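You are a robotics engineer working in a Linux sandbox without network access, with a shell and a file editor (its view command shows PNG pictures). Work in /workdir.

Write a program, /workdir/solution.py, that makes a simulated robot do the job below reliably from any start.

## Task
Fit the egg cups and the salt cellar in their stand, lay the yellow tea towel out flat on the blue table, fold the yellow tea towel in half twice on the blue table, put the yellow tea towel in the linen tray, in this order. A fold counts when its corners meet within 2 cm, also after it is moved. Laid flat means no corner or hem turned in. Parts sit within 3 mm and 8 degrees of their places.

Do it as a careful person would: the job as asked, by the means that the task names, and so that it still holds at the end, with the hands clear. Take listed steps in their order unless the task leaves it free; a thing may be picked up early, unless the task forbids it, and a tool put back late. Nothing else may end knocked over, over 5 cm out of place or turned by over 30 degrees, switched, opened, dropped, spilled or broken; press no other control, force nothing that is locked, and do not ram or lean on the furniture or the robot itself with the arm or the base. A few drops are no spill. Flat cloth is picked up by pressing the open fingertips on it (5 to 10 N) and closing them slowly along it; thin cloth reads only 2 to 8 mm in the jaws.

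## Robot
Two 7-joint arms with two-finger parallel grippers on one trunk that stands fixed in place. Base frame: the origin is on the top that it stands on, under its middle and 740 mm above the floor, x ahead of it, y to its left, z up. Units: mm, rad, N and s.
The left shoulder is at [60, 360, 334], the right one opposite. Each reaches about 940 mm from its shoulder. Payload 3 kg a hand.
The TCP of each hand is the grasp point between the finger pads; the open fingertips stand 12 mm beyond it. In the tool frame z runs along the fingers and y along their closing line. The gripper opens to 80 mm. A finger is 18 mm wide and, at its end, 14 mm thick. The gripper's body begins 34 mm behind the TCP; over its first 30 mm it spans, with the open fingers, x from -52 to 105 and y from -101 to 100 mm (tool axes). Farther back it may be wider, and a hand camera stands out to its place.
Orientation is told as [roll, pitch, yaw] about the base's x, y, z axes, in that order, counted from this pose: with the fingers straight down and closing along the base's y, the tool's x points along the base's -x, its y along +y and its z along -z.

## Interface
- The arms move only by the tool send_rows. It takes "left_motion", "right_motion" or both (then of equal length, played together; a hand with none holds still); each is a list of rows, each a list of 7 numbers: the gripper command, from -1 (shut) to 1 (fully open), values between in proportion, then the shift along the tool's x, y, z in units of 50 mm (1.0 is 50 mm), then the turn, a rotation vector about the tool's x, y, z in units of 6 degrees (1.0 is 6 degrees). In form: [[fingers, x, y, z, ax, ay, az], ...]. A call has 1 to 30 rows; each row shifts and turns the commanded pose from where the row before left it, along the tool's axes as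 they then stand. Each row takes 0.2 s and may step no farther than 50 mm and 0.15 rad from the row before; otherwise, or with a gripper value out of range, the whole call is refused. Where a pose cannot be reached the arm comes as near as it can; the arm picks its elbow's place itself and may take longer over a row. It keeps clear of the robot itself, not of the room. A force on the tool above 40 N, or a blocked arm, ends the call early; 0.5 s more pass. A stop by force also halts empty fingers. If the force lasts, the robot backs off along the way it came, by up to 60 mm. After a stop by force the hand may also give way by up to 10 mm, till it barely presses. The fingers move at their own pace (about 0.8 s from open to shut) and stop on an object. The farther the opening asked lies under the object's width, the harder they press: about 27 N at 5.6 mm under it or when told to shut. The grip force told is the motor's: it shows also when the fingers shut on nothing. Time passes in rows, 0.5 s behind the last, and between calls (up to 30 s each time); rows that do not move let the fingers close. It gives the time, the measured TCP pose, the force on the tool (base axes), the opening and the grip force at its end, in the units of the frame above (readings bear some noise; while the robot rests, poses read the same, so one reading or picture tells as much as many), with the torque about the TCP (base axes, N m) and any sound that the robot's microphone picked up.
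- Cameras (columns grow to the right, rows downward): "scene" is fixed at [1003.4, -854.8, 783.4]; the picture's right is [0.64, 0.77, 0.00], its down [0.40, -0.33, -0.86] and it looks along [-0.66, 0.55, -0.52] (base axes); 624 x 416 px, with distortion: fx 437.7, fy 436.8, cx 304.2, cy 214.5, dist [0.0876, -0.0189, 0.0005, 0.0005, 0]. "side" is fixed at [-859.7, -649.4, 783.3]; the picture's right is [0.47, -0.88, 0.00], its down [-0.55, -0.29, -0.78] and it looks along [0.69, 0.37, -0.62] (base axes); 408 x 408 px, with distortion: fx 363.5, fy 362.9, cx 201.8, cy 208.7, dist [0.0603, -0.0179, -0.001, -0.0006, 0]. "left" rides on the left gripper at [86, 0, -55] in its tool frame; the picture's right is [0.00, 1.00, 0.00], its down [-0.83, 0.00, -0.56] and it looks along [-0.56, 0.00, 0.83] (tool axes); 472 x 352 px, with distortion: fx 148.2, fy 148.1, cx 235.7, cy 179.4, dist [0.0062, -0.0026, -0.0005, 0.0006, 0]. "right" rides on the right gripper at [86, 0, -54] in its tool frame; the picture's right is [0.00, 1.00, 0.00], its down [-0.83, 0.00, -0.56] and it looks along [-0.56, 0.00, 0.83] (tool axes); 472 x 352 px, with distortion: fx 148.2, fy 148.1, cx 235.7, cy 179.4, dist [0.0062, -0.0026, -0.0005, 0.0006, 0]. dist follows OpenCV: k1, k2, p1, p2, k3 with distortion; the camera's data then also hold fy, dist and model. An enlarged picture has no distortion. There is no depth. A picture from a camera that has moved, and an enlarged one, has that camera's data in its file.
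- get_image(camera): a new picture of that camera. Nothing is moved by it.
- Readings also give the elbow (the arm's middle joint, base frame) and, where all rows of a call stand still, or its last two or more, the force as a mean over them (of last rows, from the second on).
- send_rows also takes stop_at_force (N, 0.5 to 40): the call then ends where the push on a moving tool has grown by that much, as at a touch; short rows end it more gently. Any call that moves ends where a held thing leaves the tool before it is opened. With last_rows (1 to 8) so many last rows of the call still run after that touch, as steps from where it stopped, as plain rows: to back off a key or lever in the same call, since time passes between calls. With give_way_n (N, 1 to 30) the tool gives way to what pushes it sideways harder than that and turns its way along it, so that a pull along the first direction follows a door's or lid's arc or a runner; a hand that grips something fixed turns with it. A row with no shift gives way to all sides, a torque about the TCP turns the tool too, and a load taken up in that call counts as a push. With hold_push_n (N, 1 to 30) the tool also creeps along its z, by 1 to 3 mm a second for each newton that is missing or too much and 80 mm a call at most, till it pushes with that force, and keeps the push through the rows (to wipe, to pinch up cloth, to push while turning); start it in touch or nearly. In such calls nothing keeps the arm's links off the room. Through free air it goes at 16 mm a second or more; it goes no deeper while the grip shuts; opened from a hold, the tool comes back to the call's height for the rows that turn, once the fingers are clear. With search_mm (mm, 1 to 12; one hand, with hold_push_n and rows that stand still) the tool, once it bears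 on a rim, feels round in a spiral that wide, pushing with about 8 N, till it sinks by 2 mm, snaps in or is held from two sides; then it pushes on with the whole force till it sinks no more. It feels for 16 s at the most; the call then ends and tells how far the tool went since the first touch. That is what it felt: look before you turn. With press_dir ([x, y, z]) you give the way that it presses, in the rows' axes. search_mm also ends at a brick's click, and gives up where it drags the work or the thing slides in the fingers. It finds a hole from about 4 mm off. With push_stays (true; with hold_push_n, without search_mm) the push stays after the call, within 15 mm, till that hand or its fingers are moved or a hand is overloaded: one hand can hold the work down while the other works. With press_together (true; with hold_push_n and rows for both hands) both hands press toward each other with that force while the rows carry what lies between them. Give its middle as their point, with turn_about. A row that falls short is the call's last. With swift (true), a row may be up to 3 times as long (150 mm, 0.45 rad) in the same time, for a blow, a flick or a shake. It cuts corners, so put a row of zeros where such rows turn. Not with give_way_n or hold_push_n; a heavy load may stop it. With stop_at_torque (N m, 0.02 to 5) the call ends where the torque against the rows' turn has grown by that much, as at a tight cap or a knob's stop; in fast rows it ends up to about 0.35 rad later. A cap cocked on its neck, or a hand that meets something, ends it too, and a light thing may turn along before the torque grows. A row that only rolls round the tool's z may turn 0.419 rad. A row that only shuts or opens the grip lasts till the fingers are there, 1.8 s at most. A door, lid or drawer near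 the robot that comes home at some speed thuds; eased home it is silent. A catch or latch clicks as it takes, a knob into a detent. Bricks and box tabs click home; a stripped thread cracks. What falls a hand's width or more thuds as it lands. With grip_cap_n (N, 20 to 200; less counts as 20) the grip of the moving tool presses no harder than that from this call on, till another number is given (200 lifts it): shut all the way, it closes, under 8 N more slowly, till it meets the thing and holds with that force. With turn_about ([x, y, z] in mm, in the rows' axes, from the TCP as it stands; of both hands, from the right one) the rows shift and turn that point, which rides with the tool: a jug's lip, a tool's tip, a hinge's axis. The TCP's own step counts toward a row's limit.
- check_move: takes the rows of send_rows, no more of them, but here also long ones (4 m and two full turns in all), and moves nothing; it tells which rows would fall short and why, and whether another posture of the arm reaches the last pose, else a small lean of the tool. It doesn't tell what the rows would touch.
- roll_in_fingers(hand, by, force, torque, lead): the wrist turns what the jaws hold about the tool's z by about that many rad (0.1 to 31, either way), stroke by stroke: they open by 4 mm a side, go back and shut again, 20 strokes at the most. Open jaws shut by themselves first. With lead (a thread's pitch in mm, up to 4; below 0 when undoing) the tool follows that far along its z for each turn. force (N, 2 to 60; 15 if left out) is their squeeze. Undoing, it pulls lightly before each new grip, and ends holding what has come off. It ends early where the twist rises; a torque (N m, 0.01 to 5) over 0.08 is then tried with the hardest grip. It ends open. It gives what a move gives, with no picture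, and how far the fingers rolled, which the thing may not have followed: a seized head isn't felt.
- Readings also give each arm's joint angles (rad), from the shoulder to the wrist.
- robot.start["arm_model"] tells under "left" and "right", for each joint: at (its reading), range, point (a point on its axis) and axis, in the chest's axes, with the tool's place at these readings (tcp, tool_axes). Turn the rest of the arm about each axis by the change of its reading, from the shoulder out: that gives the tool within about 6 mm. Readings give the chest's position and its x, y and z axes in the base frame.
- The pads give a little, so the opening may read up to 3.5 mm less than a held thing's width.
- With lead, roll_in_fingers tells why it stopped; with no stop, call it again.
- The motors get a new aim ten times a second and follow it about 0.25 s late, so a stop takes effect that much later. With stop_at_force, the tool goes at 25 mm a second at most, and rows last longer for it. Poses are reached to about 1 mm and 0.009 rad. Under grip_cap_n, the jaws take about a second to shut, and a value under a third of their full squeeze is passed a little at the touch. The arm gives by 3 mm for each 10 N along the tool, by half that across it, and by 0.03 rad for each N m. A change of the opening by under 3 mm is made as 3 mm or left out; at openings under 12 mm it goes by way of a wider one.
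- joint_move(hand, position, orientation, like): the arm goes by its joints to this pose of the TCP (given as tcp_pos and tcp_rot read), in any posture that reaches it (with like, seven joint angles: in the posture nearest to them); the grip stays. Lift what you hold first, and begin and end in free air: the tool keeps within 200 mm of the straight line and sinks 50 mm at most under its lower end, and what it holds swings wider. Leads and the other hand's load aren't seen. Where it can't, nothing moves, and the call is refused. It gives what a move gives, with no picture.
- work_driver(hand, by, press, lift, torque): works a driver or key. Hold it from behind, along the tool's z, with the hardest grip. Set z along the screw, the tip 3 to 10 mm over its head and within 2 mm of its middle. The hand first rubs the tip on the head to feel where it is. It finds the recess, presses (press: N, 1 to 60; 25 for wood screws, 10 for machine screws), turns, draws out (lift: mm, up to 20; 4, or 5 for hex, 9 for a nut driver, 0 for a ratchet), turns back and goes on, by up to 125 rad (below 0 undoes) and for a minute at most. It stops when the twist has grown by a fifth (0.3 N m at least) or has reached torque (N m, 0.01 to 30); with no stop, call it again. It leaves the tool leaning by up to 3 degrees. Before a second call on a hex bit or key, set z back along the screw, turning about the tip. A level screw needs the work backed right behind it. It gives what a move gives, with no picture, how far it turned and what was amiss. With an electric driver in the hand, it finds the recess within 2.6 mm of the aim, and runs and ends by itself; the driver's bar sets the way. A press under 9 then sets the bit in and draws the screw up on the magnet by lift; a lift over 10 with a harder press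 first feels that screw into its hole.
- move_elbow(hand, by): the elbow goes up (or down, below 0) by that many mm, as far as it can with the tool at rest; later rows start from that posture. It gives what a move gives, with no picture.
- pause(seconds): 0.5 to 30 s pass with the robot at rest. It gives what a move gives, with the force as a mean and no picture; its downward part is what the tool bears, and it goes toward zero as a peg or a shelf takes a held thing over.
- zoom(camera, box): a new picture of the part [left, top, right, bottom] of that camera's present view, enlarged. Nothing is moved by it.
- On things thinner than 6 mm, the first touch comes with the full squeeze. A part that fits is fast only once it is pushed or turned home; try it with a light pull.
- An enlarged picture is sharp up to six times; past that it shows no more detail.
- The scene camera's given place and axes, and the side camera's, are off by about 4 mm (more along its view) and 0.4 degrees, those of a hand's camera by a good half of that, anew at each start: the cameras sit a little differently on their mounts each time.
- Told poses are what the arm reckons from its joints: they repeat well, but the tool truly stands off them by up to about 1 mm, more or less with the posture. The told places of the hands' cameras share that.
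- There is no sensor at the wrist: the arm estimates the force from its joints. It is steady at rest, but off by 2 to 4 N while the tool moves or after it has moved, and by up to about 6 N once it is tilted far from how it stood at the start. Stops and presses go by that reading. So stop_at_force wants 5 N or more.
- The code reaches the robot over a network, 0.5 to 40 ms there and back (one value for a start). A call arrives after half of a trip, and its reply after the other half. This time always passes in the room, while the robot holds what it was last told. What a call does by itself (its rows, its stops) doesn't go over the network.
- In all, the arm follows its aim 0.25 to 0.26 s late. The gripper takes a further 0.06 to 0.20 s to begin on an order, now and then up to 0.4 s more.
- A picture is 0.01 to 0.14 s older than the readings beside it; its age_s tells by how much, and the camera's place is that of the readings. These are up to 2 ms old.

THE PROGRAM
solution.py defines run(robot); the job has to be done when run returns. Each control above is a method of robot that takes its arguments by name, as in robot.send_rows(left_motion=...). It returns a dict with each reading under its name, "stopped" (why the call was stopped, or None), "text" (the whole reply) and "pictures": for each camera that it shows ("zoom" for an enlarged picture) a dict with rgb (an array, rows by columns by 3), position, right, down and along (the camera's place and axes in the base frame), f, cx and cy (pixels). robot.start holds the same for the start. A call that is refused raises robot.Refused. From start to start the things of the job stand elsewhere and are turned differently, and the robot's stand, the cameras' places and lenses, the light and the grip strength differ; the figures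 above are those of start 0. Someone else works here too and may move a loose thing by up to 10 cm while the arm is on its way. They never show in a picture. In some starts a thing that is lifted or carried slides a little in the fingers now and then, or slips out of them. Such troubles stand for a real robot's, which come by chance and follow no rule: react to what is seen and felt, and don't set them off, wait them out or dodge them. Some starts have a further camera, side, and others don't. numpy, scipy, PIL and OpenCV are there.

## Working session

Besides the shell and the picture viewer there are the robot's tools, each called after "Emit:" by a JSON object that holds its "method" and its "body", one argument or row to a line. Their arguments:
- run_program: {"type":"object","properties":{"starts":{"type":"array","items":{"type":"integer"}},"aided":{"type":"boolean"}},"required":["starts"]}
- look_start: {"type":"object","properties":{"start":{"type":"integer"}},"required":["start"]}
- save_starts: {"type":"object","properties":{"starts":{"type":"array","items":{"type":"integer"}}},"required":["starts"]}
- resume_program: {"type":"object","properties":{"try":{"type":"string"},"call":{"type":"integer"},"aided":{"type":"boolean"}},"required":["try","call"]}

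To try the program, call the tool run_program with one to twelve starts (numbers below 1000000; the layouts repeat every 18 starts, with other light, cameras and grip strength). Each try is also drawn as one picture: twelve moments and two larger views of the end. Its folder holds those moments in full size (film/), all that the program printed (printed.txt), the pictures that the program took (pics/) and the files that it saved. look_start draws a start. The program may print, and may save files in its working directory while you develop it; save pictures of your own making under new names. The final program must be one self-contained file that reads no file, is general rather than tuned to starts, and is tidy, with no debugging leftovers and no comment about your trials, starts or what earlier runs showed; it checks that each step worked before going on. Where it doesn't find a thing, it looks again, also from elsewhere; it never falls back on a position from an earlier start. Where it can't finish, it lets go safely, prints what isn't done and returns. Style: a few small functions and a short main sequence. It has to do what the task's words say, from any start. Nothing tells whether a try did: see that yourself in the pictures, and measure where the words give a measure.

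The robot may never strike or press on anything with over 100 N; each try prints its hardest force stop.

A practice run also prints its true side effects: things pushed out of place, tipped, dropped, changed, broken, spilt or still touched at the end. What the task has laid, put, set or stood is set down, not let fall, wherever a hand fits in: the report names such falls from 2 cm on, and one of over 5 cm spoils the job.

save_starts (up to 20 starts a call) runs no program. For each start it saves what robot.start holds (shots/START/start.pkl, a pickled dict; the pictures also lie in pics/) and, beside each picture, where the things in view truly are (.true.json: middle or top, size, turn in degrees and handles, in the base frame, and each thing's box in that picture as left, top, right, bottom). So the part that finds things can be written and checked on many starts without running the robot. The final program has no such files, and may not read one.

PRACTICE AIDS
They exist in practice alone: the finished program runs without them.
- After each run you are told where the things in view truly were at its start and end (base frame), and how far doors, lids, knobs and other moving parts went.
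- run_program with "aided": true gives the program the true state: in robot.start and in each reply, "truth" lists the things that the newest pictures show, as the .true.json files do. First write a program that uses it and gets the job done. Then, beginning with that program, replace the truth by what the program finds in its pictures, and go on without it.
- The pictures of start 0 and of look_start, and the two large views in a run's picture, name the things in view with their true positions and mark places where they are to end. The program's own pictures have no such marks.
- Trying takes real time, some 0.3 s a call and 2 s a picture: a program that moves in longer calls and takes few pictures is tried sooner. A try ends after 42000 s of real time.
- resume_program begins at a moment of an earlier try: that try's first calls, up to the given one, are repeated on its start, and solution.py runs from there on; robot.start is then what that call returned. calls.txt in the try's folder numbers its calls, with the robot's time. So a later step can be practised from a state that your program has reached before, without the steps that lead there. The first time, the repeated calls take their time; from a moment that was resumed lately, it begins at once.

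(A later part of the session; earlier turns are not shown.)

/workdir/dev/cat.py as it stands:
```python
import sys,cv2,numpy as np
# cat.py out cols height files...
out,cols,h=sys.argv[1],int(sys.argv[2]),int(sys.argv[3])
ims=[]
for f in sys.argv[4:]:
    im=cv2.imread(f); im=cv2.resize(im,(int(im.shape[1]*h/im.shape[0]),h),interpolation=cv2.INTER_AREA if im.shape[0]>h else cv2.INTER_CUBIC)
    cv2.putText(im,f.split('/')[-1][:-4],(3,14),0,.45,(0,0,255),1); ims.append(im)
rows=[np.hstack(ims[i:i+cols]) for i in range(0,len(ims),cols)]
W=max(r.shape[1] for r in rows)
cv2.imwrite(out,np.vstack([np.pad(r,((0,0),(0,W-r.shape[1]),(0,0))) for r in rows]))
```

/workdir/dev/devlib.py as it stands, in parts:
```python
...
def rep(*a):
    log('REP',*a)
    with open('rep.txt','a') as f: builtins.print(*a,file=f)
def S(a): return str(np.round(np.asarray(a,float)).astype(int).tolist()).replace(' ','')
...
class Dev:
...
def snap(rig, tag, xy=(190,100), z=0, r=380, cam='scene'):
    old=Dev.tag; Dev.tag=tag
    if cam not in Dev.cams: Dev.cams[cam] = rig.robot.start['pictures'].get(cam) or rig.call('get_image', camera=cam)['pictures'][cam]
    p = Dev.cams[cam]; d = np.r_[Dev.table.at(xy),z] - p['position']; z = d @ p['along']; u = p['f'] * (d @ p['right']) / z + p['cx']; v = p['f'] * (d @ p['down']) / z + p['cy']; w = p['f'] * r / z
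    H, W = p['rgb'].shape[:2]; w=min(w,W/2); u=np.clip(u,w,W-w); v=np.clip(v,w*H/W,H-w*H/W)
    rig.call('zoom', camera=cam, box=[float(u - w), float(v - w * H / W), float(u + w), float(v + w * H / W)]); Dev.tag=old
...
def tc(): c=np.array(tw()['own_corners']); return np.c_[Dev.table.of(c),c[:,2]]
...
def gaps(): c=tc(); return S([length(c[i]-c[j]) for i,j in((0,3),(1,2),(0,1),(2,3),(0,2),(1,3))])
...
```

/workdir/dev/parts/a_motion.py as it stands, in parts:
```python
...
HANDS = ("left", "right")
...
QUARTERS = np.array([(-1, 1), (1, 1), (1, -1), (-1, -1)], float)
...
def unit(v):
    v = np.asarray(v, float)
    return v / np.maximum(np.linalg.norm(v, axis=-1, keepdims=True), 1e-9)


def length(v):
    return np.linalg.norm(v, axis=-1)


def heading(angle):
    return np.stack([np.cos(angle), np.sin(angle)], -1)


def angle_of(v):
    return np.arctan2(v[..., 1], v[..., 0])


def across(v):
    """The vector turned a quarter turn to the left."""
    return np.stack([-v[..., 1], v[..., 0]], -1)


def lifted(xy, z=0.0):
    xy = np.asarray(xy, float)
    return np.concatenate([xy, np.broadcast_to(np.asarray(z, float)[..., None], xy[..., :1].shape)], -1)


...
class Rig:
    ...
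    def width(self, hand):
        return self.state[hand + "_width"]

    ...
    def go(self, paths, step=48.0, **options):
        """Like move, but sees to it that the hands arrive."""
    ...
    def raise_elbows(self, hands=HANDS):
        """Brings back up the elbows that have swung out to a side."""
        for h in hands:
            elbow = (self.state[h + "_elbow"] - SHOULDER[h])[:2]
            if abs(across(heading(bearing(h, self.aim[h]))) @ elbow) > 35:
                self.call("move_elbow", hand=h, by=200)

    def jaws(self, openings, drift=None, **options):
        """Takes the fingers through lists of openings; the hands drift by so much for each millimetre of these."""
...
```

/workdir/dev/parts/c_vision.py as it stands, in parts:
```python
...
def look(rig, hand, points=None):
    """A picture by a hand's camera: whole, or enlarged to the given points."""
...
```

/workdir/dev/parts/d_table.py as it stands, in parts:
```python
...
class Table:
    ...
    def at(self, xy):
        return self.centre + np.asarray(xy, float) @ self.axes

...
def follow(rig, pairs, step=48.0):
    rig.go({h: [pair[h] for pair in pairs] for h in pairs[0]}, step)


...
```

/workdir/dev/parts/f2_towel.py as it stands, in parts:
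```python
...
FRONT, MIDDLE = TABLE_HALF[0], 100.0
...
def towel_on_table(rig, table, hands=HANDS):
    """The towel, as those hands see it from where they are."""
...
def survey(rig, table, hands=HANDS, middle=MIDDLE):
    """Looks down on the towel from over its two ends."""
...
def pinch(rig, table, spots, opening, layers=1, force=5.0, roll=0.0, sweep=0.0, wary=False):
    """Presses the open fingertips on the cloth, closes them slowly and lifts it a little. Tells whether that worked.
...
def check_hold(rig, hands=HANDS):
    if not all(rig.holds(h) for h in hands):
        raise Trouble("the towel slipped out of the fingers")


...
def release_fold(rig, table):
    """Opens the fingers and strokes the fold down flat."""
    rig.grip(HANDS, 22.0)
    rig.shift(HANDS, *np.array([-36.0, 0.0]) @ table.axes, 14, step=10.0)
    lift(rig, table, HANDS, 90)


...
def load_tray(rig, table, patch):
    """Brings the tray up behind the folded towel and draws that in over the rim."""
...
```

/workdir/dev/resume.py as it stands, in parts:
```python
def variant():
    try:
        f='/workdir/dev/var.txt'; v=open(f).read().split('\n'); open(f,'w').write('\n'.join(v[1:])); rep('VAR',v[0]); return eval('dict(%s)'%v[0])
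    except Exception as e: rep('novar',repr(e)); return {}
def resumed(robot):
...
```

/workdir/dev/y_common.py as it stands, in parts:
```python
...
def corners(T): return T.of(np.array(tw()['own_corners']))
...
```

```bash
cd /workdir/dev && cat parts/a_motion.py parts/b_arm.py parts/e1_reach.py
```

```text
import itertools

import cv2
import numpy as np
from scipy import ndimage, optimize
from scipy.spatial.transform import Rotation

HANDS = ("left", "right")
OTHER = {"left": "right", "right": "left"}
SHOULDER = {"left": np.array([60.0, 360.0, 334.0]), "right": np.array([60.0, -360.0, 334.0])}
SIDE = {"left": 1.0, "right": -1.0}
DOWN = np.diag([-1.0, 1.0, -1.0])
UP = np.array([0.0, 0.0, 1.0])
QUARTERS = np.array([(-1, 1), (1, 1), (1, -1), (-1, -1)], float)


class Trouble(Exception):
    """A step did not work."""


# ---------------------------------------------------------------- geometry

def unit(v):
    v = np.asarray(v, float)
    return v / np.maximum(np.linalg.norm(v, axis=-1, keepdims=True), 1e-9)


def length(v):
    return np.linalg.norm(v, axis=-1)


def heading(angle):
    return np.stack([np.cos(angle), np.sin(angle)], -1)


def angle_of(v):
    return np.arctan2(v[..., 1], v[..., 0])


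def across(v):
    """The vector turned a quarter turn to the left."""
    return np.stack([-v[..., 1], v[..., 0]], -1)


def lifted(xy, z=0.0):
    xy = np.asarray(xy, float)
    return np.concatenate([xy, np.broadcast_to(np.asarray(z, float)[..., None], xy[..., :1].shape)], -1)


def turned(v, angle):
    return np.asarray(v, float) @ np.array([heading(angle), across(heading(angle))])


def lattice(low, high, step):
    return np.dstack(np.meshgrid(*[np.arange(a, b, step) for a, b in zip(low, high)], indexing="ij"))


def wrap(angle, near=0.0, period=2 * np.pi):
    return (angle - near + period / 2) % period + near - period / 2


def pose(xy, z, yaw, lean=(0.0, 0.0)):
    """A hand's pose: the TCP, the heading of its camera, and the way its fingers lean (rad)."""
    return np.array([xy[0], xy[1], z, yaw, lean[0], lean[1]], float)


def shifted(p, dx=0.0, dy=0.0, dz=0.0):
    return p + np.array([dx, dy, dz, 0.0, 0.0, 0.0])


def axes_of(p):
    """The tool's axes, as columns, of one pose or of several."""
    _, _, _, yaw, lean_x, lean_y = np.reshape(p, (-1, 6)).T
    turn = Rotation.from_rotvec(np.c_[lean_y, -lean_x, 0 * yaw]) * Rotation.from_rotvec(yaw[:, None] * UP)
    return (turn.as_matrix() @ DOWN).reshape(*np.shape(p)[:-1], 3, 3)


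def bearing(hand, xy):
    """The direction of a point as seen from an arm's foot."""
    return wrap(angle_of(np.asarray(xy)[..., :2] - SHOULDER[hand][:2]), -0.7)


def wrist_yaw(hand, xy, yaw):
    """The yaw, give or take whole turns, that lies within the wrist's range at that point."""
    return wrap(yaw, bearing(hand, xy) - 0.785 * SIDE[hand])


# ---------------------------------------------------------------- the robot

class Rig:
    """The robot, with the poses and openings that its hands were last told."""

    def __init__(self, robot):
        self.robot = robot
        self.state = robot.start
        self.aim = {h: self.measured(h, bearing(h, self.state[h + "_tcp_pos"]) - 0.785 * SIDE[h]) for h in HANDS}
        self.opening = {h: min(self.width(h), 80.0) if self.width(h) > 15 else 0.0 for h in HANDS}

    def call(self, name, **arguments):
        reply = getattr(self.robot, name)(**arguments)
        if "left_tcp_pos" in reply:
            self.state = reply
        return reply

    def measured(self, hand, near=None):
        axes = Rotation.from_euler("xyz", self.state[hand + "_tcp_rot"]).as_matrix() @ DOWN
        lean = unit(axes[:2, 2]) * np.arctan2(length(axes[:2, 2]), -axes[2, 2])
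        twist = axes_of(pose((0, 0), 0, 0, lean)).T @ axes
        yaw = wrap(np.arctan2(twist[0, 1], twist[0, 0]), self.aim[hand][3] if near is None else near)
        return np.array([*self.state[hand + "_tcp_pos"], yaw, *lean])

    def width(self, hand):
        return self.state[hand + "_width"]

    def force(self, hand):
        return np.array(self.state[hand + "_wrist_force"])

    def holds(self, hand):
        return self.opening[hand] == 0 and self.width(hand) > 0.8

    def rows(self, paths, step, turn):
        """Rows that take the hands through their poses in step with each other."""
        rows = {h: [] for h in paths}
        last = {h: self.aim[h] for h in paths}
        for goals in zip(*paths.values()):
            legs = {h: g - last[h] for h, g in zip(paths, goals)}
            count = max(max(length(d[:3]) / step, length(d[3:]) / turn) for d in legs.values())
            count = max(1, int(np.ceil(count - 1e-6)))
            for h, d in legs.items():
                poses = last[h] + np.linspace(0, 1, count + 1)[:, None] * d
                axes = axes_of(poses)
                back = axes[:-1].transpose(0, 2, 1)
                shifts = (back @ np.diff(poses[:, :3], axis=0)[..., None])[..., 0] / 50
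                turns = Rotation.from_matrix(back @ axes[1:]).as_rotvec() / np.radians(6)
                rows[h] += np.c_[np.full(count, self.opening[h] / 40 - 1), shifts, turns].tolist()
                last[h] = poses[-1]
        return rows

    def move(self, paths, step=48.0, **options):
        """Takes each hand through its list of poses. Tells why it stopped early, else None."""
        rows = self.rows(paths, step, 0.14)
        for first in range(0, len(next(iter(rows.values()))), 30):
            reply = self.call("send_rows", **{h + "_motion": r[first:first + 30] for h, r in rows.items()}, **options)
            why = reply["stopped"] or next((key for key in reply if "short" in key), None)
            if why:
                self.aim.update({h: self.measured(h) for h in paths})
                return why
            self.aim.update({h: self.measured(h, self.aim[h][3] - sum(r[6] for r in rows[h][first:first + 30]) * np.radians(6))
                             for h in paths})
        self.aim.update({h: np.array(path[-1], float) for h, path in paths.items()})
        return None

    def go(self, paths, step=48.0, **options):
        """Like move, but sees to it that the hands arrive."""
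        for _ in range(3):
            why = self.move(paths, step, **options)
            if why and "short" not in why and "left the tool" not in why:
                raise Trouble(why)
            if all(length(self.measured(h)[:3] - path[-1][:3]) < 4 for h, path in paths.items()):
                return
            self.aim.update({h: self.measured(h) for h in paths})
            paths = {h: path[-1:] for h, path in paths.items()}
        raise Trouble("a hand cannot get to its place")

    def shift(self, hands, dx=0.0, dy=0.0, dz=0.0, step=48.0):
        self.go({h: [shifted(self.aim[h], dx, dy, dz)] for h in hands}, step)

    def rise(self, hands, dz, step=14.0):
        """Lifts hands off what they pressed on; that may take more than one try."""
        goals = {h: [shifted(self.aim[h], dz=dz)] for h in hands}
        if self.move(goals, step) and self.move(goals, step):
            self.go(goals, step)

    def raise_elbows(self, hands=HANDS):
        """Brings back up the elbows that have swung out to a side."""
        for h in hands:
            elbow = (self.state[h + "_elbow"] - SHOULDER[h])[:2]
            if abs(across(heading(bearing(h, self.aim[h]))) @ elbow) > 35:
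                self.call("move_elbow", hand=h, by=200)

    def jaws(self, openings, drift=None, **options):
        """Takes the fingers through lists of openings; the hands drift by so much for each millimetre of these."""
        rows = {h: [] for h in openings}
        for h, widths in openings.items():
            for width in widths:
                shift = np.r_[drift[h] * (width - self.opening[h]), 0.0] if drift else np.zeros(3)
                rows[h].append([float(width) / 40 - 1, *(shift @ axes_of(self.aim[h]) / 50).tolist(), 0, 0, 0])
                self.opening[h], self.aim[h] = float(width), shifted(self.aim[h], *shift)
        why = self.call("send_rows", **{h + "_motion": r for h, r in rows.items()}, **options)["stopped"]
        if why or options:
            self.aim.update({h: self.measured(h) for h in rows})
        return why

    def can(self, paths):
        rows = self.rows(paths, 400.0, 1.2)
        try:
            return "short" not in self.call("check_move", **{h + "_motion": r for h, r in rows.items()})["text"]
        except self.robot.Refused:
            return False

    def grip(self, hands, opening, **options):
        return self.jaws({h: [opening] for h in hands}, **options)


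# ---------------------------------------------------------------- the arms' postures

JOINT_LOW = np.array([-2.862, -1.728, -2.862, 0.105, -2.862, -0.576, -3.648])
JOINT_HIGH = np.array([2.862, 1.728, 2.862, 3.037, 2.862, 3.124, 2.077])
UPPER_ARM, FOREARM, KINK, WRIST, HAND = 316.0, 384.0, 82.5, 88.0, 207.0

# Balls that cover the gripper's body, its cameras and its open fingers: tool x, y, z and radius.
HAND_BALLS = np.array([(0, y, -62, 33) for y in (-70, -35, 0, 35, 70)]
                      + [(-34, 0, -52, 24), (88, 0, -56, 26), (50, 0, -80, 20), (0, 0, -115, 46)]
                      + [(0, y, -120, 28) for y in (-62, 62)]
                      + [(0, y, z, 12) for y in (-38, 38) for z in (-22, 0)], float)
# Balls that cover the mast, its bracket and the arms' feet: base x, y, z and radius.
MAST_BALLS = np.array([(10 - 0.21 * z, 0, z, 24) for z in range(130, 1100, 40)]
                      + [(x, 0, 92, 35) for x in (-88, -45, 0, 42)] + [(0, 0, 22, 48)], float)
FOOT_BALLS = np.array([(0, 0, z, 62) for z in (90, 140, 190, 240)]
                      + [(0, 0, 25, 74), (-60, 0, 70, 72), (-90, 50, 0, 55), (-90, -50, 0, 55)], float)


def dot(a, b):
    return (a * b).sum(-1, keepdims=True)


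def postures(hand, poses, last_joint):
    """The joint angles that reach the poses with those angles of the last joint: four ways each, NaN for none."""
    mirror = np.array([1.0, -SIDE[hand], 1.0])
    axes = axes_of(poses)
    q7 = np.asarray(last_joint, float)[:, None, None, None]
    along = (axes[..., 2] * mirror)[..., None, None, None, :]
    out = (-axes[..., 0] * mirror)[..., None, None, None, :] * np.cos(q7) \
        - SIDE[hand] * (axes[..., 1] * mirror)[..., None, None, None, :] * np.sin(q7)
    span = ((poses[..., :3] - SHOULDER[hand]) * mirror)[..., None, None, None, :] - HAND * along - WRIST * out
    upper, lower = np.hypot(UPPER_ARM, KINK), np.hypot(FOREARM, KINK)
    with np.errstate(invalid="ignore"):
        q4 = np.arctan(KINK / UPPER_ARM) + np.arctan(KINK / FOREARM) \
            + np.arccos((dot(span, span) - upper ** 2 - lower ** 2) / (2 * upper * lower))
        ahead = FOREARM + UPPER_ARM * np.cos(q4) + KINK * np.sin(q4)
        q6 = np.arctan2(dot(span, out), dot(span, along)) + np.array([1.0, -1.0])[:, None, None] \
            * np.arccos(ahead / np.hypot(dot(span, out), dot(span, along)))
    fore = along * np.cos(q6) + out * np.sin(q6)
    under = (span - ahead * fore) / (KINK * np.cos(q4) - KINK - UPPER_ARM * np.sin(q4))
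    arm = fore * np.cos(q4) - under * np.sin(q4)
    hinge = np.cross(fore, under)
    knuckle = np.cross(out, along)
    q5 = np.arctan2(dot(np.cross(hinge, knuckle), fore), dot(hinge, knuckle))
    flip = np.array([1.0, -1.0])[:, None]
    q2 = flip * np.arccos(np.clip(arm[..., 2:], -1, 1))
    q1 = np.arctan2(flip * arm[..., 1:2], flip * arm[..., :1])
    pivot = np.concatenate([-np.sin(q1), np.cos(q1), 0 * q1], -1)
    q3 = np.arctan2(dot(np.cross(pivot, hinge), arm), dot(pivot, hinge))
    joints = np.concatenate(np.broadcast_arrays(q1, q2, q3, q4, q5, wrap(q6, 1.3), q7), -1)
    return joints.reshape(*np.shape(poses)[:-1], -1, 7)


def links(hand, joints):
    """An arm in its postures: the TCP, the tool's axes, and balls that cover it from the shoulder to the wrist."""
    q = np.moveaxis(np.asarray(joints, float), -1, 0)[..., None]
    c, s, mirror = np.cos(q), np.sin(q), np.array([1.0, -SIDE[hand], 1.0])
    radial = np.concatenate([c[0], s[0], 0 * c[0]], -1)
    pivot = np.cross(UP, radial)
    arm = UP * c[1] + radial * s[1]
    hinge = pivot * c[2] + np.cross(arm, pivot) * s[2]
    front = np.cross(hinge, arm)
    fore, under = arm * c[3] + front * s[3], front * c[3] - arm * s[3]
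    knuckle = hinge * c[4] + np.cross(fore, hinge) * s[4]
    below = np.cross(knuckle, fore)
    along, out = fore * c[5] + below * s[5], fore * s[5] - below * c[5]
    axes = np.stack([knuckle * s[6] - out * c[6], -SIDE[hand] * (knuckle * c[6] + out * s[6]), along], -1)
    elbow = UPPER_ARM * arm + KINK * front
    wrist = elbow - KINK * under + FOREARM * fore
    flange = wrist + WRIST * out
    centres, radii = zip(
        (70 * pivot, 60), (-70 * pivot, 60), (90 * arm, 58), (160 * arm, 58), (235 * arm + 15 * front, 60),
        (elbow + 52 * hinge, 58), (elbow - 52 * hinge, 58), (wrist - 300 * fore + 15 * under, 60),
        (wrist - 230 * fore, 56), (wrist - 160 * fore + 60 * knuckle, 40), (wrist - 95 * fore + 85 * knuckle, 36),
        (wrist + 75 * knuckle, 54), (wrist, 52), (flange - 35 * along, 48), (flange + 30 * along, 48))
    return ((flange + HAND * along) * mirror + SHOULDER[hand], axes * mirror[:, None],
            lifted(np.stack(centres, -2) * mirror + SHOULDER[hand], radii))


def hand_balls(tcp, axes):
    return lifted(tcp[..., None, :] + HAND_BALLS[:, :3] @ np.swapaxes(axes, -1, -2), HAND_BALLS[:, 3])


def arm_balls(hand, joints):
    tcp, axes, balls = links(hand, joints)
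    return np.concatenate([balls, hand_balls(tcp, axes)], -2)


def gap(balls, others):
    """The least distance between two sets of balls."""
    a, b = balls[..., :3], others[..., :3]
    squared = dot(a, a) + np.swapaxes(dot(b, b), -1, -2) - 2 * a @ np.swapaxes(b, -1, -2)
    return (np.sqrt(np.maximum(squared, 0)) - balls[..., 3:] - np.swapaxes(others[..., 3:], -1, -2)).min((-1, -2))


def foot_balls(hand):
    return FOOT_BALLS + [*SHOULDER[hand][:2], 0.0, 0.0]


# ---------------------------------------------------------------- finding ways for an arm

YAWS = np.radians(np.arange(0, 360, 15.0))
RESTS = {"left": ((130.0, 380.0), 400.0, -np.pi / 2), "right": ((-30.0, -850.0), 460.0, -2.0)}


def joints_of(rig, hand):
    return np.array(rig.state[hand + "_joint angles"])


def awkwardness(joints):
    """A cost for postures that are twisted or near the ends of the joints' ranges."""
    room = np.minimum(joints - JOINT_LOW, JOINT_HIGH - joints)
    return 4 * abs(joints[..., 2]) + 2 * abs(joints[..., 4]) + 300 * (np.maximum(0, 0.3 - room) ** 2).sum(-1)


class Space:
    """The room that one arm has, with the other one in a given posture and with things on the table."""

    def __init__(self, table, hand, other_joints, things=()):
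        self.table, self.hand = table, hand
        self.feet = np.vstack([foot_balls(h) for h in HANDS] + [(*SHOULDER[h][:2], 60.0, 98.0) for h in HANDS])
        other = arm_balls(OTHER[hand], other_joints) + [0, 0, 0, 26]
        self.fixed = np.vstack([table.obstacles, other, *things])

    def clearance(self, joints, floor=0.0):
        """How near the arm comes, in these postures, to anything; the walls behind the table included."""
        balls = arm_balls(self.hand, joints)
        walls = ((TABLE_HALF + [110, 45] - self.table.of(balls) * [-1, 1]).min(-1) - balls[..., 3]).min(-1)
        top = (balls[..., :-4, 2] - balls[..., :-4, 3]).min(-1) - floor
        return np.min([gap(balls[..., 2:, :], self.fixed), gap(balls[..., 9:, :], self.feet), walls, top,
                       gap(balls[..., 11:, :], balls[..., :4, :])], axis=0)

    def best_postures(self, ways):
        """For each list of poses: the best posture for the first, from which the others can follow, and its cost."""
        last_joint = np.linspace(JOINT_LOW[6] + 0.1, JOINT_HIGH[6] - 0.1, max(56, 1500 // len(ways)))
        joints = postures(self.hand, ways, last_joint).swapaxes(1, 2)
        able = ((joints > JOINT_LOW + 0.05) & (joints < JOINT_HIGH - 0.05)).all((2, 3)) & (abs(joints[..., 2]) < 1.2).all(2)
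        costs = np.full(able.shape, np.inf)
        crowding = np.maximum(0, 24 - self.clearance(joints[able])) ** 2 / 10
        costs[able] = (awkwardness(joints[able]) + crowding).max(-1)
        return joints[np.arange(len(ways)), costs.argmin(-1), 0], costs.min(-1)

    def over(self, xy, z, yaw):
        """A posture with the hand pointing down over a point of the table's frame, and its cost."""
        joints, costs = self.best_postures(np.array([[pose(self.table.at(xy), z, y)] for y in YAWS]))
        best = np.argmin(costs + 8 * abs(wrap(YAWS - yaw - self.table.angle)))
        return joints[best], costs[best]

    def way(self, start, goal, attempt=0):
        """Postures that lead from one to another with the hand high, pointing down and clear of everything; or None."""
        ends = np.array([start, goal])
        places, rooms = links(self.hand, ends)[0], self.clearance(ends, 45.0)

        def free(first, second, count=14):
            joints = np.linspace(first, second, count)
            tcp, axes, _ = links(self.hand, joints)
            wanted = np.minimum(22, (rooms - 4 + length(tcp[..., None, :] - places) / 8).min(-1))
            high = tcp[..., 2] > np.minimum(155, (places[:, 2] - 6 + length(tcp[..., None, :] - places) / 12).min(-1))
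            return ((self.clearance(joints, 45.0) > wanted) & (axes[..., 2, 2] < -0.55) & high).all(0)

        if not attempt and free(start, goal, 30):
            return [goal]
        random = np.random.default_rng(attempt)
        for spread in (0.4, 0.7, 1.0):
            vias = start + (goal - start) * random.uniform(-0.1, 1.1, (1200, 1))
            vias += random.normal(size=vias.shape) * [1, 1, 0.7, 1, 0.7, 1, 1] * random.uniform(0.2, 1, (1200, 1)) * spread
            vias = np.clip(vias, JOINT_LOW + 0.1, JOINT_HIGH - 0.1)
            vias = vias[free(vias, vias, 1)][:250]
            pairs = itertools.product(vias[free(start, vias)][:60], vias[free(vias, goal)][:60])
            for first, second in sorted(pairs, key=lambda w: length(np.diff([start, *w, goal], axis=0)).sum())[:300]:
                if free(first, second, 20) and free(start, first, 30) and free(second, goal, 30):
                    return [first, second, goal][int(np.array_equal(first, second)):]
        return None


def present_space(rig, table, hand):
    return Space(table, hand, joints_of(rig, OTHER[hand]))


def step_to(rig, hand, joints, splits=2):
    """Takes an arm to a posture by its joints, in several legs if need be. Tells whether it got there."""
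    tcp, axes, _ = links(hand, joints)
    angles = Rotation.from_matrix(axes @ DOWN).as_euler("xyz")
    try:
        reply = rig.call("joint_move", hand=hand, position=tcp.tolist(), orientation=angles.tolist(), like=joints.tolist())
    except rig.robot.Refused:
        halfway = (joints_of(rig, hand) + joints) / 2
        return splits > 0 and step_to(rig, hand, halfway, splits - 1) and step_to(rig, hand, joints, splits - 1)
    rig.aim[hand] = rig.measured(hand, bearing(hand, tcp) - 0.785 * SIDE[hand])
    return length(rig.aim[hand][:3] - tcp) < 10


def travel(rig, table, hand, goal):
    """Takes an arm to a posture. Tells whether there was a way."""
    for attempt in range(3):
        way = present_space(rig, table, hand).way(joints_of(rig, hand), goal, attempt)
        if way is None or all(step_to(rig, hand, joints) for joints in way):
            return way is not None
    return False


def hover(rig, table, hand, xy, z, yaw):
    """Takes a hand, pointing down, over a point of the table's frame. Tells whether there was room for it."""
    joints, cost = present_space(rig, table, hand).over(xy, z, yaw)
    return cost < 20 and travel(rig, table, hand, joints)


def straighten(rig, table, hand):
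    """Brings an arm whose elbow has wandered back into its best posture."""
    if abs(joints_of(rig, hand)[2]) > 0.3:
        joints, costs = present_space(rig, table, hand).best_postures(rig.aim[hand][None, None])
        if costs[0] < 60:
            travel(rig, table, hand, joints[0])


def rest_posture(table, hand):
    return Space(table, hand, np.zeros(7)).over(*RESTS[hand])[0]


def rest(rig, table, hand):
    """Takes an arm out of the other's way."""
    goal = rest_posture(table, hand)
    for _ in range(3):
        if length(joints_of(rig, hand) - goal) < 0.2 or travel(rig, table, hand, goal):
            return
        rig.move({hand: [shifted(rig.aim[hand], *(-40 * axes_of(rig.aim[hand])[:, 2]))]})
    raise Trouble(f"the {hand} arm finds no way to its rest")


def pitched(xy, z, yaw, pitch):
    return pose(xy, z, yaw, pitch * heading(yaw))
```

```bash
cd /workdir/dev && cat parts/d_table.py parts/f1_tray.py devlib.py clothdev.py resume.py e25.py; cat build.sh rp.sh lg.sh mon.sh
```

```text
# ---------------------------------------------------------------- the table

TABLE_HALF = np.array([375.0, 625.0])
TRAY_HALF = np.array([162.5, 117.5])
TABLE = Box(TABLE_HALF, (-25.0, 0.0), False)
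TRAY = Box(TRAY_HALF, (12.0, 30.0), True)
STAND = Box((66.0, 66.0), (0.0, 16.0), True)


def tip_drop(p):
    """How far the fingertips stand under the TCP."""
    return 12 * np.cos(length(p[..., 4:])) + 9 * np.sin(abs(dot(p[..., 4:], heading(p[..., 3]))[..., 0]))


def strain(hand, poses):
    """By how much poses leave the arm too folded, too stretched, or with its elbow far behind the shoulder."""
    along = axes_of(poses)[..., 2]
    flange = poses[..., :3] - HAND * along - SHOULDER[hand]
    wrist = flange - WRIST * unit(flange - dot(flange, along) * along)
    span = length(wrist)
    bend = np.arccos(np.clip((span ** 2 + 327 ** 2 - 393 ** 2) / (654 * span), -1, 1))
    elbow = 327 * np.cos(np.arctan2(wrist[..., 2], length(wrist[..., :2])) + bend)
    return np.maximum(0, np.maximum(236 - span, span - 675)) + np.maximum(0, -110 - elbow)


class Table:
    """The blue table, with a frame of its own: x toward its front edge, y along it to the left."""

    def __init__(self, centre, angle):
        self.centre, self.angle = np.asarray(centre, float), angle
        self.axes = np.array([heading(angle), across(heading(angle))])
        self.obstacles = MAST_BALLS
        self.tray = self.stand = None
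        self.eased = 0.0

    def at(self, xy):
        return self.centre + np.asarray(xy, float) @ self.axes

    def of(self, point):
        return (np.asarray(point, float)[..., :2] - self.centre) @ self.axes.T

    def pose(self, hand, xy, z, yaw, free=False):
        """A pose that leans no more than the arm needs: along its heading or, if free, along the arm."""
        xy = self.at(xy)
        yaw = wrist_yaw(hand, xy, yaw + self.angle)
        leans = np.arange(-0.62 - min(z, 200) / 500, 0.36 + min(z, 400) / 450, 0.02).round(2)
        leans = np.r_[0.0, leans]
        poses = np.tile(pose(xy, z, yaw), (len(leans), 1))
        poses[:, 4:] = leans[:, None] * heading(bearing(hand, xy) if free else yaw)
        crowding = np.maximum(0, 8 - gap(hand_balls(poses[:, :3], axes_of(poses)), self.obstacles))
        return poses[np.argmin(strain(hand, poses) + 3 * crowding + 10 * abs(leans))]

    def facing(self, hand, xy, yaw):
        """Of the two headings along a line, the one that suits the arm and turns the hand toward the other."""
        def cost(y):
            return strain(hand, self.pose(hand, xy, 15, y)) + abs(wrap(y + SIDE[hand] * np.pi / 2))
        return min((yaw, yaw + np.pi), key=cost)

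    def pair(self, centre, span, z, turn=0.0):
        """Poses of the hands face to face: side by side, or after a quarter turn with the left one nearer."""
        way = heading(np.pi / 2 + turn) * span / 2
        poses = {h: self.pose(h, centre + SIDE[h] * way, z, turn - SIDE[h] * np.pi / 2, z > 100) for h in HANDS}
        return {h: p if span > 260 or p[4:].any() else np.r_[p[:4], 0.08 * heading(p[3])] for h, p in poses.items()}


def find_table(rig):
    """The table, on which both arms stand, and the tray on it."""
    views = [View(picture, rig.state, name if name in HANDS else None) for name, picture in rig.robot.start["pictures"].items()]
    centre, angle, _ = TABLE.find(views, lambda grid, angle: np.minimum(
        *[inside(SHOULDER[h][:2], grid, angle, TABLE_HALF) for h in HANDS]) > 20)
    table = Table(centre, angle)
    centre, angle, _ = TRAY.find(views, lambda grid, _: inside(table.of(grid), 0, 0, TABLE_HALF) > 100)
    table.tray = table.of(centre), wrap(angle - table.angle, 0, np.pi)
    return table


def follow(rig, pairs, step=48.0):
    rig.go({h: [pair[h] for pair in pairs] for h in pairs[0]}, step)


def lift(rig, table, hands, z, step=48.0):
    """Takes hands straight up, if they are lower than that."""
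    low = [h for h in hands if rig.aim[h][2] < z - 1]
    poses = {h: table.pose(h, table.of(rig.aim[h]), z, rig.aim[h][3] - table.angle) for h in low}
    if low:
        rig.go({h: [np.r_[p[:3], rig.aim[h][3], p[4:]]] for h, p in poses.items()}, step)


def swing(rig, hand, goal, radius, z):
    """Takes a hand to a pose on an arc round its own foot."""
    start = rig.aim[hand]
    first, last = bearing(hand, start), bearing(hand, goal)
    shares = np.linspace(0, 1, int(abs(last - first) / 0.45) + 2)[1:-1]
    lean = np.clip((z - 450) / 550, 0, 0.55)
    arc = [pose(SHOULDER[hand][:2] + heading(b) * radius, z, start[3] + (goal[3] - start[3]) * k, heading(b) * lean)
           for k, b in zip(shares, first + (last - first) * shares)]
    rig.go({hand: arc + [goal]})
    rig.raise_elbows([hand])


def top_view(views, points):
    """The colours at a grid of points, each from the views that look down on it most steeply, less the table's."""
    total, weights = 0.0, 1e-12
    for view in views:
        colour, seen = view.sample(points)
        if seen.sum() > 50:
            bare = seen & (colour[..., 1] < np.percentile(colour[seen, 1], 15) + 0.1)
            weight = seen * unit(view.position - points)[..., 2] ** 12
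            total, weights = total + weight[..., None] * (colour - np.median(colour[bare], axis=0)), weights + weight
    return (total / np.atleast_3d(weights) + np.zeros(points.shape)).astype(np.float32), weights > 1e-9


def disc(radius):
    return cv2.getStructuringElement(cv2.MORPH_ELLIPSE, (2 * radius + 1, 2 * radius + 1))


def main_part(mask, weights):
    """The connected part of a mask that has the most weight, with its holes filled."""
    labels, count = ndimage.label(mask)
    if not count:
        return mask > 0
    return ndimage.binary_fill_holes(labels == 1 + np.argmax(ndimage.sum(weights, labels, range(1, count + 1))))


# ---------------------------------------------------------------- moving the tray

TRAY_ASIDE = np.array([180.0, 505.0, 0.0])
TRAY_FLOOR = 5.0


def see_tray(rig, table):
    """Looks down on the tray, from further places if it is not where it was."""
    centre, angle = table.tray
    for spot in (centre, (150.0, 380.0), (150.0, 150.0)):
        if hover(rig, table, "left", np.maximum(spot, (120, 0)), 350, -np.pi / 2):
            view = look(rig, "left", square(table.at(spot), 260, 15))
            found = TRAY.fit([view], table.at(centre), angle + table.angle)
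            if found[2] < 0.6:
                found = TRAY.find([view], lambda grid, _: length(table.of(grid) - centre) < 170)
            if found[2] > 0.4:
                table.tray = table.of(found[0]), wrap(found[1] - table.angle, angle, np.pi)
                return view
    raise Trouble("the tray is not to be seen")


def rim_poses(table, places):
    """The left hand's poses on the rim of a long side while the tray goes through places: x, y and turn."""
    options = []
    for turn, pitch, along in itertools.product((0.0, np.pi), (0.0, 0.15, -0.2, -0.4), (0.0, 40.0, 80.0)):
        points = table.at([place[:2] + turned((along, -113.0), place[2]) for place in places])
        yaws = places[:, 2] + table.angle + turn
        middles = bearing("left", points) - 0.785
        yaws = yaws + 2 * np.pi * np.round((middles - yaws).mean() / (2 * np.pi))
        poses = np.array([pitched(point, 26.0, yaw, pitch) for point, yaw in zip(points, yaws)])
        crowding = 45 - gap(hand_balls(poses[:, :3], axes_of(poses)), np.vstack([MAST_BALLS, foot_balls("left")]))
        cost = strain("left", poses) + np.maximum(0, crowding) + 200 * np.maximum(0, abs(yaws - middles) - 2.4)
        options.append((cost.max() + 20 * abs(pitch) + along / 10, poses))
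    return min(options, key=lambda option: option[0])[1]


def slide_tray(rig, table, *places):
    """Takes the tray by its rim and slides it through places, as often as it takes to get it to the last one."""
    hand = "left"
    rest(rig, table, "right")
    for _ in range(5):
        see_tray(rig, table)
        miss = np.r_[table.tray] - places[-1]
        if length(miss[:2]) < 9 and abs(miss[2]) < 0.06:
            return
        places = places if length(miss[:2]) > 60 else places[-1:]
        corners = np.array([np.r_[table.tray], *places])
        way = np.vstack([np.linspace(a, b, 4, endpoint=False) for a, b in zip(corners, corners[1:])] + [corners[-1]])
        poses = rim_poses(table, way)
        joints, costs = present_space(rig, table, hand).best_postures(shifted(poses[0], dz=100)[None, None])
        if not np.isfinite(costs[0]) or not travel(rig, table, hand, joints[0]):
            break
        poses[:, 3] += wrap(poses[0, 3], rig.aim[hand][3]) - poses[0, 3]
        rig.opening[hand] = 44.0
        rig.go({hand: [shifted(poses[0], dz=26)]}, step=18.0)
        if not rig.move({hand: [poses[0]]}, stop_at_force=10.0):
            rig.grip([hand], 0.0)
            if rig.holds(hand):
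                rig.move({hand: list(poses[1:])}, step=16.0)
                table.tray = (way[k := length(poses - rig.aim[hand]).argmin(), :2], way[k, 2])
            rig.aim[hand] = rig.measured(hand)
            rig.grip([hand], 24.0)
        rig.rise([hand], 130, step=26.0)
    raise Trouble("the tray cannot be brought to its place")

# ======================= development only
import os, time, builtins, traceback, pickle
np.set_printoptions(precision=1, suppress=True, linewidth=200, formatter={'float': lambda v: '%.1f' % v, 'int': lambda v: '%d' % v})
def log(*a):
    with open('log.txt', 'a') as f: builtins.print(*a, file=f)
def rep(*a):
    log('REP',*a)
    with open('rep.txt','a') as f: builtins.print(*a,file=f)
def S(a): return str(np.round(np.asarray(a,float)).astype(int).tolist()).replace(' ','')
try: START = int(os.getcwd().split('start')[-1])
except Exception: START = 0
VAR = START // 18
class Dev:
    truth = {}; n = 0; t0 = time.time(); k = 0; tag = ''; table = None; cams = {}
def note_truth(r):
    for name in {t['name'] for t in r.get('truth') or []}:
        Dev.truth[name] = [t for t in r['truth'] if t['name'] == name]
_call = Rig.call
def dev_call(self, name, **k):
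    t = time.time(); r = _call(self, name, **k); note_truth(r); Dev.n += 1
    if name == 'check_move':
        if 'short' in r['text']: log('#%d' % Dev.n, 'check', r['text'][:260].replace('\n', ' | '))
    elif name in ('zoom','get_image'):
        p=next(iter(r['pictures'].values())) if name=='get_image' else r['pictures']['zoom']; Dev.k+=1; f='s%02d_%s_%s'%(Dev.k,Dev.tag,k['camera'][0])
        cv2.imwrite(f+'.png',np.ascontiguousarray(p['rgb'][:,:,::-1])); log('#%d'%Dev.n,f)
        pickle.dump(({a:b for a,b in p.items() if a!='rgb'},{a:b for a,b in self.state.items() if a not in('pictures','truth')},dict(Dev.truth)),open(f+'.pkl','wb'))
    elif 'left_tcp_pos' in r:
        hs = [h for h in HANDS if h + '_motion' in k or k.get('hand') == h] or list(HANDS); T=Dev.table
        def P(h):
            m=self.measured(h); return np.r_[T.of(m),m[2],np.degrees(m[3]-T.angle),np.degrees(m[4:]@T.axes.T)] if T else np.r_[m[:3],np.degrees(m[3:])]
        log('#%d' % Dev.n, name[:9], 't', r['t'], *['%s %s F%s w%s/%s q%s e%s' % (h[0], P(h), S(r[h + '_wrist_force']), r[h + '_width'], r[h + '_grip_force'], str([round(v, 2) for v in r[h + '_joint angles']]).replace(' ', ''), S(r[h + '_elbow'])) for h in hs],
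            (r['stopped'] or '')[:90], *[(a, r[a]) for a in r if 'short' in a or 'sound' in a or 'heard' in a])
        if r['stopped'] and 'its limit' in r['stopped']: rep('!%s #%d'%(r['stopped'].split(' at ')[1][:5],Dev.n),Dev.tag)
    return r
Rig.call = dev_call
def snap(rig, tag, xy=(190,100), z=0, r=380, cam='scene'):
    old=Dev.tag; Dev.tag=tag
    if cam not in Dev.cams: Dev.cams[cam] = rig.robot.start['pictures'].get(cam) or rig.call('get_image', camera=cam)['pictures'][cam]
    p = Dev.cams[cam]; d = np.r_[Dev.table.at(xy),z] - p['position']; z = d @ p['along']; u = p['f'] * (d @ p['right']) / z + p['cx']; v = p['f'] * (d @ p['down']) / z + p['cy']; w = p['f'] * r / z
    H, W = p['rgb'].shape[:2]; w=min(w,W/2); u=np.clip(u,w,W-w); v=np.clip(v,w*H/W,H-w*H/W)
    rig.call('zoom', camera=cam, box=[float(u - w), float(v - w * H / W), float(u + w), float(v + w * H / W)]); Dev.tag=old
def guarded(f):
    def run(robot):
        note_truth(robot.start)
        try: f(robot)
        except Exception as e:
            log(traceback.format_exc()); rep('EXC #%d'%Dev.n, repr(e)[:150], [x.name for x in traceback.extract_tb(e.__traceback__)][2:])
        log('REAL', int(time.time() - Dev.t0))
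    return run
def true_table():
    t=Dev.truth['blue table'][0]; Dev.table=Table(t['top'][:2],wrap(np.radians(t['yaw'])+np.pi/2)); return Dev.table
def tw(): return Dev.truth['yellow tea towel'][0]
def tc(): c=np.array(tw()['own_corners']); return np.c_[Dev.table.of(c),c[:,2]]
def tell(tag,*more):
    if 'yellow tea towel' not in Dev.truth: return rep(tag,*more)
    c=tc(); rep(tag,'#%d'%Dev.n,tw()['lies_open'],'top',int(tw()['top_z']),S([length(c[i]-c[i-1]) for i in range(4)]),*more); log('corners',S(c))
def gaps(): c=tc(); return S([length(c[i]-c[j]) for i,j in((0,3),(1,2),(0,1),(2,3),(0,2),(1,3))])
def watch(name,after=None):
    f=globals()[name]
    def g(*a,**k):
        old=Dev.tag; Dev.tag=name if name not in('survey','towel_on_table','pinch','stretch') else old; log('>>',name)
        try: r=f(*a,**k)
        finally: Dev.tag=old
        if after: after(r,*a,**k)
        return r
    globals()[name]=g
def true_tray(T):
    t=Dev.truth['linen tray inside'][0]; return np.r_[T.of(t['top']),wrap(np.radians(t['yaw'])-T.angle+np.pi/2,T.tray[1] if T.tray else 0,np.pi)]
def w_survey(p,rig,T,hands=HANDS,*a,**k):
    c=tc()
    if len(hands)==2: tell('sv','A%.2f'%(p.area/TOWEL.prod()),S(p.size),'mis%d'%p.misfit(p.size),'err',S([length(c[:,:2]-x).min() for x in p.corners]))
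watch('survey',w_survey)
watch('pinch',lambda r,rig,T,spots,*a,**k: rep('pinch',Dev.tag,*[h[0]+str(rig.width(h)) for h in spots]))
watch('stretch',lambda r,*a: rep('span',int(r)))
watch('pinch_tip',lambda r,rig,T,h,p,tip,*a: log('tip',S(tip),'err',int(length(tc()[:,:2]-tip).min())))
watch('see_tray',lambda r,rig,T: log('tray',S(np.r_[T.tray]*[1,1,57.3]),'err',F1((np.r_[T.tray]-true_tray(T))*[1,1,57.3])))
watch('slide_tray',lambda r,rig,T,*a: rep('tray #%d'%Dev.n,S(true_tray(T)*[1,1,57.3])))
watch('release_fold',lambda r,rig,T: None)
watch('fold',lambda r,*a: rep('FOLD',gaps()))
watch('load_tray',lambda r,rig,T,p: (snap(rig,'loaded',T.tray[0],0,220),tell('LOADED',gaps())))
for n in 'fetch_towel hold_diagonal hold_long_edge lay_out pinch_corners pinch_middle pinch_fold lay_hanging'.split(): watch(n)
watch('flatten',lambda r,rig,*a: snap(rig,'flat'))
_ft=find_table
def find_table(rig): Dev.table=_ft(rig); return Dev.table
def variant():
    try:
        f='/workdir/dev/var.txt'; v=open(f).read().split('\n'); open(f,'w').write('\n'.join(v[1:])); rep('VAR',v[0]); return eval('dict(%s)'%v[0])
    except Exception as e: rep('novar',repr(e)); return {}
def resumed(robot):
    rig=Rig(robot); L=START%18
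    T=Dev.table=Table((210,-100),0) if L in(2,4,6,8,11,13,16,17) else Table((290,134),-np.pi/4) if L in(0,5,7,15) else Table((290,205),-np.pi/4)
    P=robot.start.setdefault('pictures',{})
    for c in('scene','left','right'):
        if c not in P: P[c]=rig.call('get_image',camera=c)['pictures'][c]
    r=true_tray(T); T.tray=(r[:2],r[2]); T.stand=true_stand(); rig.opening={h:0. if rig.state[h+'_grip_force']>5 else rig.width(h) for h in HANDS}
    return rig,T
_smooth=smooth_out
def smooth_out(rig,T,way):
    V=START%3; w=way@T.axes
    if V==0: return _smooth(rig,T,way)
    rig.move({h:[np.r_[rig.aim[h][:2],tip_drop(rig.aim[h])+3,rig.aim[h][3:]]] for h in HANDS},step=3.)
    if V==1:
        rig.jaws({h:[0,0,0,14,22,30,38,46,54,54] for h in HANDS},dict.fromkeys(HANDS,w/2),hold_push_n=4.)
    else:
        rig.grip(HANDS,30.)
        rig.move({h:[rig.aim[h]]*4+[shifted(rig.aim[h],*(-w*14)),shifted(rig.aim[h],*(w*18))] for h in HANDS},step=7.,hold_push_n=4.)
    rig.aim.update({h:rig.measured(h) for h in HANDS}); rig.rise(HANDS,30)
def fold_towel(rig, table):
    for i in range(2):
        try:
            patch = flatten(rig, table, *find_towel(rig, table))
            return fold(rig, table, fold(rig, table, patch, 1), 2)
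        except Trouble as trouble:
            print(trouble,gaps()); snap(rig,'trouble'); let_go(rig, table)
            if 'meet' in str(trouble): break
    raise Trouble("the towel is not folded")
@guarded
def run(robot):
    rig=Rig(robot)
    try: do_job(rig); snap(rig,'end',Dev.table.tray[0],0,220); tell('END',gaps())
    finally: rep('t',int(rig.state['t']))
#!/bin/bash
cd /workdir/dev; cat parts/*.py devlib.py "$@" > ../solution.py; python3 -m py_compile ../solution.py; date
#!/bin/bash
# rp.sh run exclude-regex : compact reports
for s in $(ls -d /workdir/runs/$1_start* | sort -V); do echo "== ${s##*start}: $(grep -vE "${2:-^ZZZ}" $s/rep.txt | sed -E "s/Looking again, because //; s/Beginning again with the towel, because //; s/pinch pinch_/p_/; s/pinch fetch_towel/p_fetch/; s/'g', //g; s/ True stand/ /" | cut -c1-${3:-150} | tr '\n' ';')"; done
#!/bin/bash
# lg.sh rundir from-line-regex : short log
grep -v '^  ' /workdir/runs/$1/log.txt | sed -E 's/ q\[[^]]*\] e\[[^]]*\]//g; s/send_rows/rows/; s/\.0([] ,])/\1/g; s/ -0([] ,])/ 0\1/g' | awk "/$2/{f=1} f" | cut -c1-${3:-250}
#!/bin/bash
# mon.sh cols height files... : montage, or a blank picture
rm -f /workdir/dev/v.png; c=$1; h=$2; shift 2; F=$(ls "$@" 2>/dev/null); [ -n "$F" ] && python3 /workdir/dev/cat.py /workdir/dev/v.png $c $h $F
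```

```bash
cd /workdir/dev && cat > e28.py <<'EOF'
def lay_hanging(rig, table, pair, centre, span, turn, drop, y, end, out=50, low=None):
    follow(rig, [pair(centre, span + 2, z, turn) for z in (drop * .7, drop + 45)])
    rig.raise_elbows()
    out = np.array([FRONT + out, y]); low=low or drop*.5
    follow(rig, [pair(centre + (out - centre) * k * k, span + 2, drop + 45, turn * (1 - k)) for k in np.linspace(0, 1, 7)[1:]], 40.0)
    rig.raise_elbows()
    check_hold(rig); snap(rig,'hang',out,drop/2,drop*1.3); rep('hang',S(tc()),[rig.width(h) for h in HANDS])
    follow(rig, [pair(np.array([x,y]), span + 2, z) for x,z in [(out[0], low*1.1), (FRONT - 10, low*.9), (end + 70, 55), (end + 20, 30), (end, 22)]], step=28.0)
    check_hold(rig); snap(rig,'laid',(end+drop/2,y),0,drop*1.2); rep('laid',gaps())
def tight(T,lean):
    def pair(centre,span,z,turn=0.):
        P=T.pair(centre,span,z,turn)
        return {h:p if length(p[4:])>lean else np.r_[p[:4],lean*heading(p[3])] for h,p in P.items()}
    return pair
def fold2(rig,T,patch,V):
    near, far = patch.corners[[0, 3]].mean(0), patch.corners[[1, 2]].mean(0); way = unit(far - near); L=length(far-near); near=near+way*V.get('ln',14); turn=np.pi/2+angle_of(way)
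    follow(rig, [T.pair((near + far) / 2+way*20, 300, 200, t) for t in (0.4, 0.8, 1.2, 1.57)])
    pinch(rig,T,{'left':(near,across(way))},V.get('lo',58.),2)
    H=V.get('H',110); d=V.get('d',55); p=rig.aim['left']; back=V.get('back',0)
    rig.go({'left':[np.r_[T.at(near-way*back),H,p[3],V.get('lean',.3)*heading(p[3])]]},step=15.); snap(rig,'cone',(near+far)/2,30,190)
    span=L-14-d; reach=np.sqrt(span**2-(H-22)**2); tip=near+way*(reach-back); pair=tight(T,V.get('tl',.16))
    c=tc(); rep('cone',S(c),'tip',S(tip))
    R=lambda z,o=0: pair(tip-way*(span/2-o),span,22,turn)['right']+[0,0,z-22,0,0,0]
    rig.opening['right']=80.
    rig.go({'right':[R(70,50)]}); Dev.tag='cone'; look(rig,'right',lifted(T.at(tip+QUARTERS*90),15))
    rig.go({'right':[R(60),R(V.get('z',20))]},step=20.); rig.jaws({'right':[70,60,50,40,30,20,12,0,0]}); rep('ruck',rig.width('right')); look(rig,'right',lifted(T.at(tip+QUARTERS*60),15))
    lay_hanging(rig,T,pair,near+way*(span/2-back),span-2,turn,175,100.,FRONT-185,V.get('out',60),V.get('low',80))
    release_fold(rig,T); patch=survey(rig,T); rep('GAPS2',gaps(),S(tc())); snap(rig,'f2',(280,100),0,200); return patch
@guarded
def run(robot):
    global V
    V=variant(); rig,T=resumed(robot); patch=towel_on_table(rig,T); rep('G1',gaps(),S(tc()))
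    patch=fold2(rig,T,patch,V)
    if V.get('tray') and max(eval(gaps()))<30: load_tray(rig,T,patch)
EOF
./build.sh cupdev.py clothdev.py resume.py e28.py; printf 'H=110,d=55\n' > var.txt
```

```text
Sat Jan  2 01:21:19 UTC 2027
```

Emit:
{"method": "resume_program", "body": {
  "try": "029_start115",
  "call": 327,
  "aided": true
}}

```text
start 115: the program ran to its end; ended at 589 s after 33 calls; force stops 0; side effects: none; picture: runs/041_start115/film.png
truly, at the start (base frame, mm): egg cup stand middle [238.0, -251.0, 8.0], turned -89.0 degrees; banded egg cup middle [-16.0, -155.0, 26.0], turned 48.0 degrees; banded egg cup middle [132.0, -134.0, 26.0], turned 50.0 degrees; banded egg cup middle [337.0, -92.0, 26.0], turned -60.0 degrees; banded egg cup middle [78.0, -209.0, 26.0], turned -65.0 degrees; blue salt cellar middle [414.0, -118.0, 35.0], turned 86.0 degrees; yellow tea towel middle [-417.0, -422.0, 23.0], its own corners [[-261.0, -449.0, 1.0], [-377.0, -443.0, 1.0], [-454.0, -329.0, 24.0], [-500.0, -543.0, 1.0]], 25% lying open; linen tray inside top [625.0, 361.0, 5.0], turned -117.0 degrees
truly, at the end (base frame, mm): egg cup stand middle [241.0, -248.0, 8.0], turned -89.0 degrees; banded egg cup middle [279.0, -207.0, 34.0], turned 3.0 degrees; banded egg cup middle [202.0, -289.0, 34.0], turned 171.0 degrees; banded egg cup middle [281.0, -288.0, 34.0], turned -150.0 degrees; banded egg cup middle [199.0, -208.0, 34.0], turned -50.0 degrees; blue salt cellar middle [241.0, -248.0, 43.0], turned 116.0 degrees; yellow tea towel middle [514.0, 9.0, 5.0], its own corners [[493.0, -139.0, 1.0], [465.0, -124.0, 3.0], [457.0, -123.0, 9.0], [498.0, -128.0, 1.0]], 27% lying open; blue table top [290.0, 134.0, 0.0],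 turned -135.0 degrees; linen tray inside top [513.0, 547.0, 5.0], turned -138.0 degrees
```

```bash
cd /workdir/dev && ./rp.sh 041 ZZZ 200; cd ../runs/041_start115; ls s*.png; ../../dev/mon.sh 3 330 s0[3-8]*.png s*f2*.png
```

```text
== 115: VAR H=110,d=55;G1 [3,8,355,349,349,355] [[353,-86,6],[354,269,1],[353,264,7],[353,-86,9]];pinch  l2.6;cone [[299,-81,6],[303,264,1],[303,258,7],[298,-81,8]] tip [276,95];ruck 4.3;hang [[398,-28,44],[416,-33,73],[426,-31,81],[394,-9,51]] [2.6, 4.3];laid [13,9,32,42,40,34];sv #32 0.27 top 29 [12,32,10,42] A0.27 [175,247] mis16 err [280,250,2,158];GAPS2 [12,10,32,42,40,33] [[337,-49,1],[306,-59,3],[300,-64,9],[332,-38,1]];
s01__s.png
s02__l.png
s03__r.png
s04__l.png
s05__r.png
s06_cone_s.png
s07_cone_r.png
s08_cone_r.png
s09_hang_s.png
s10_laid_s.png
s11_cone_l.png
s12_cone_r.png
s13_f2_s.png
```

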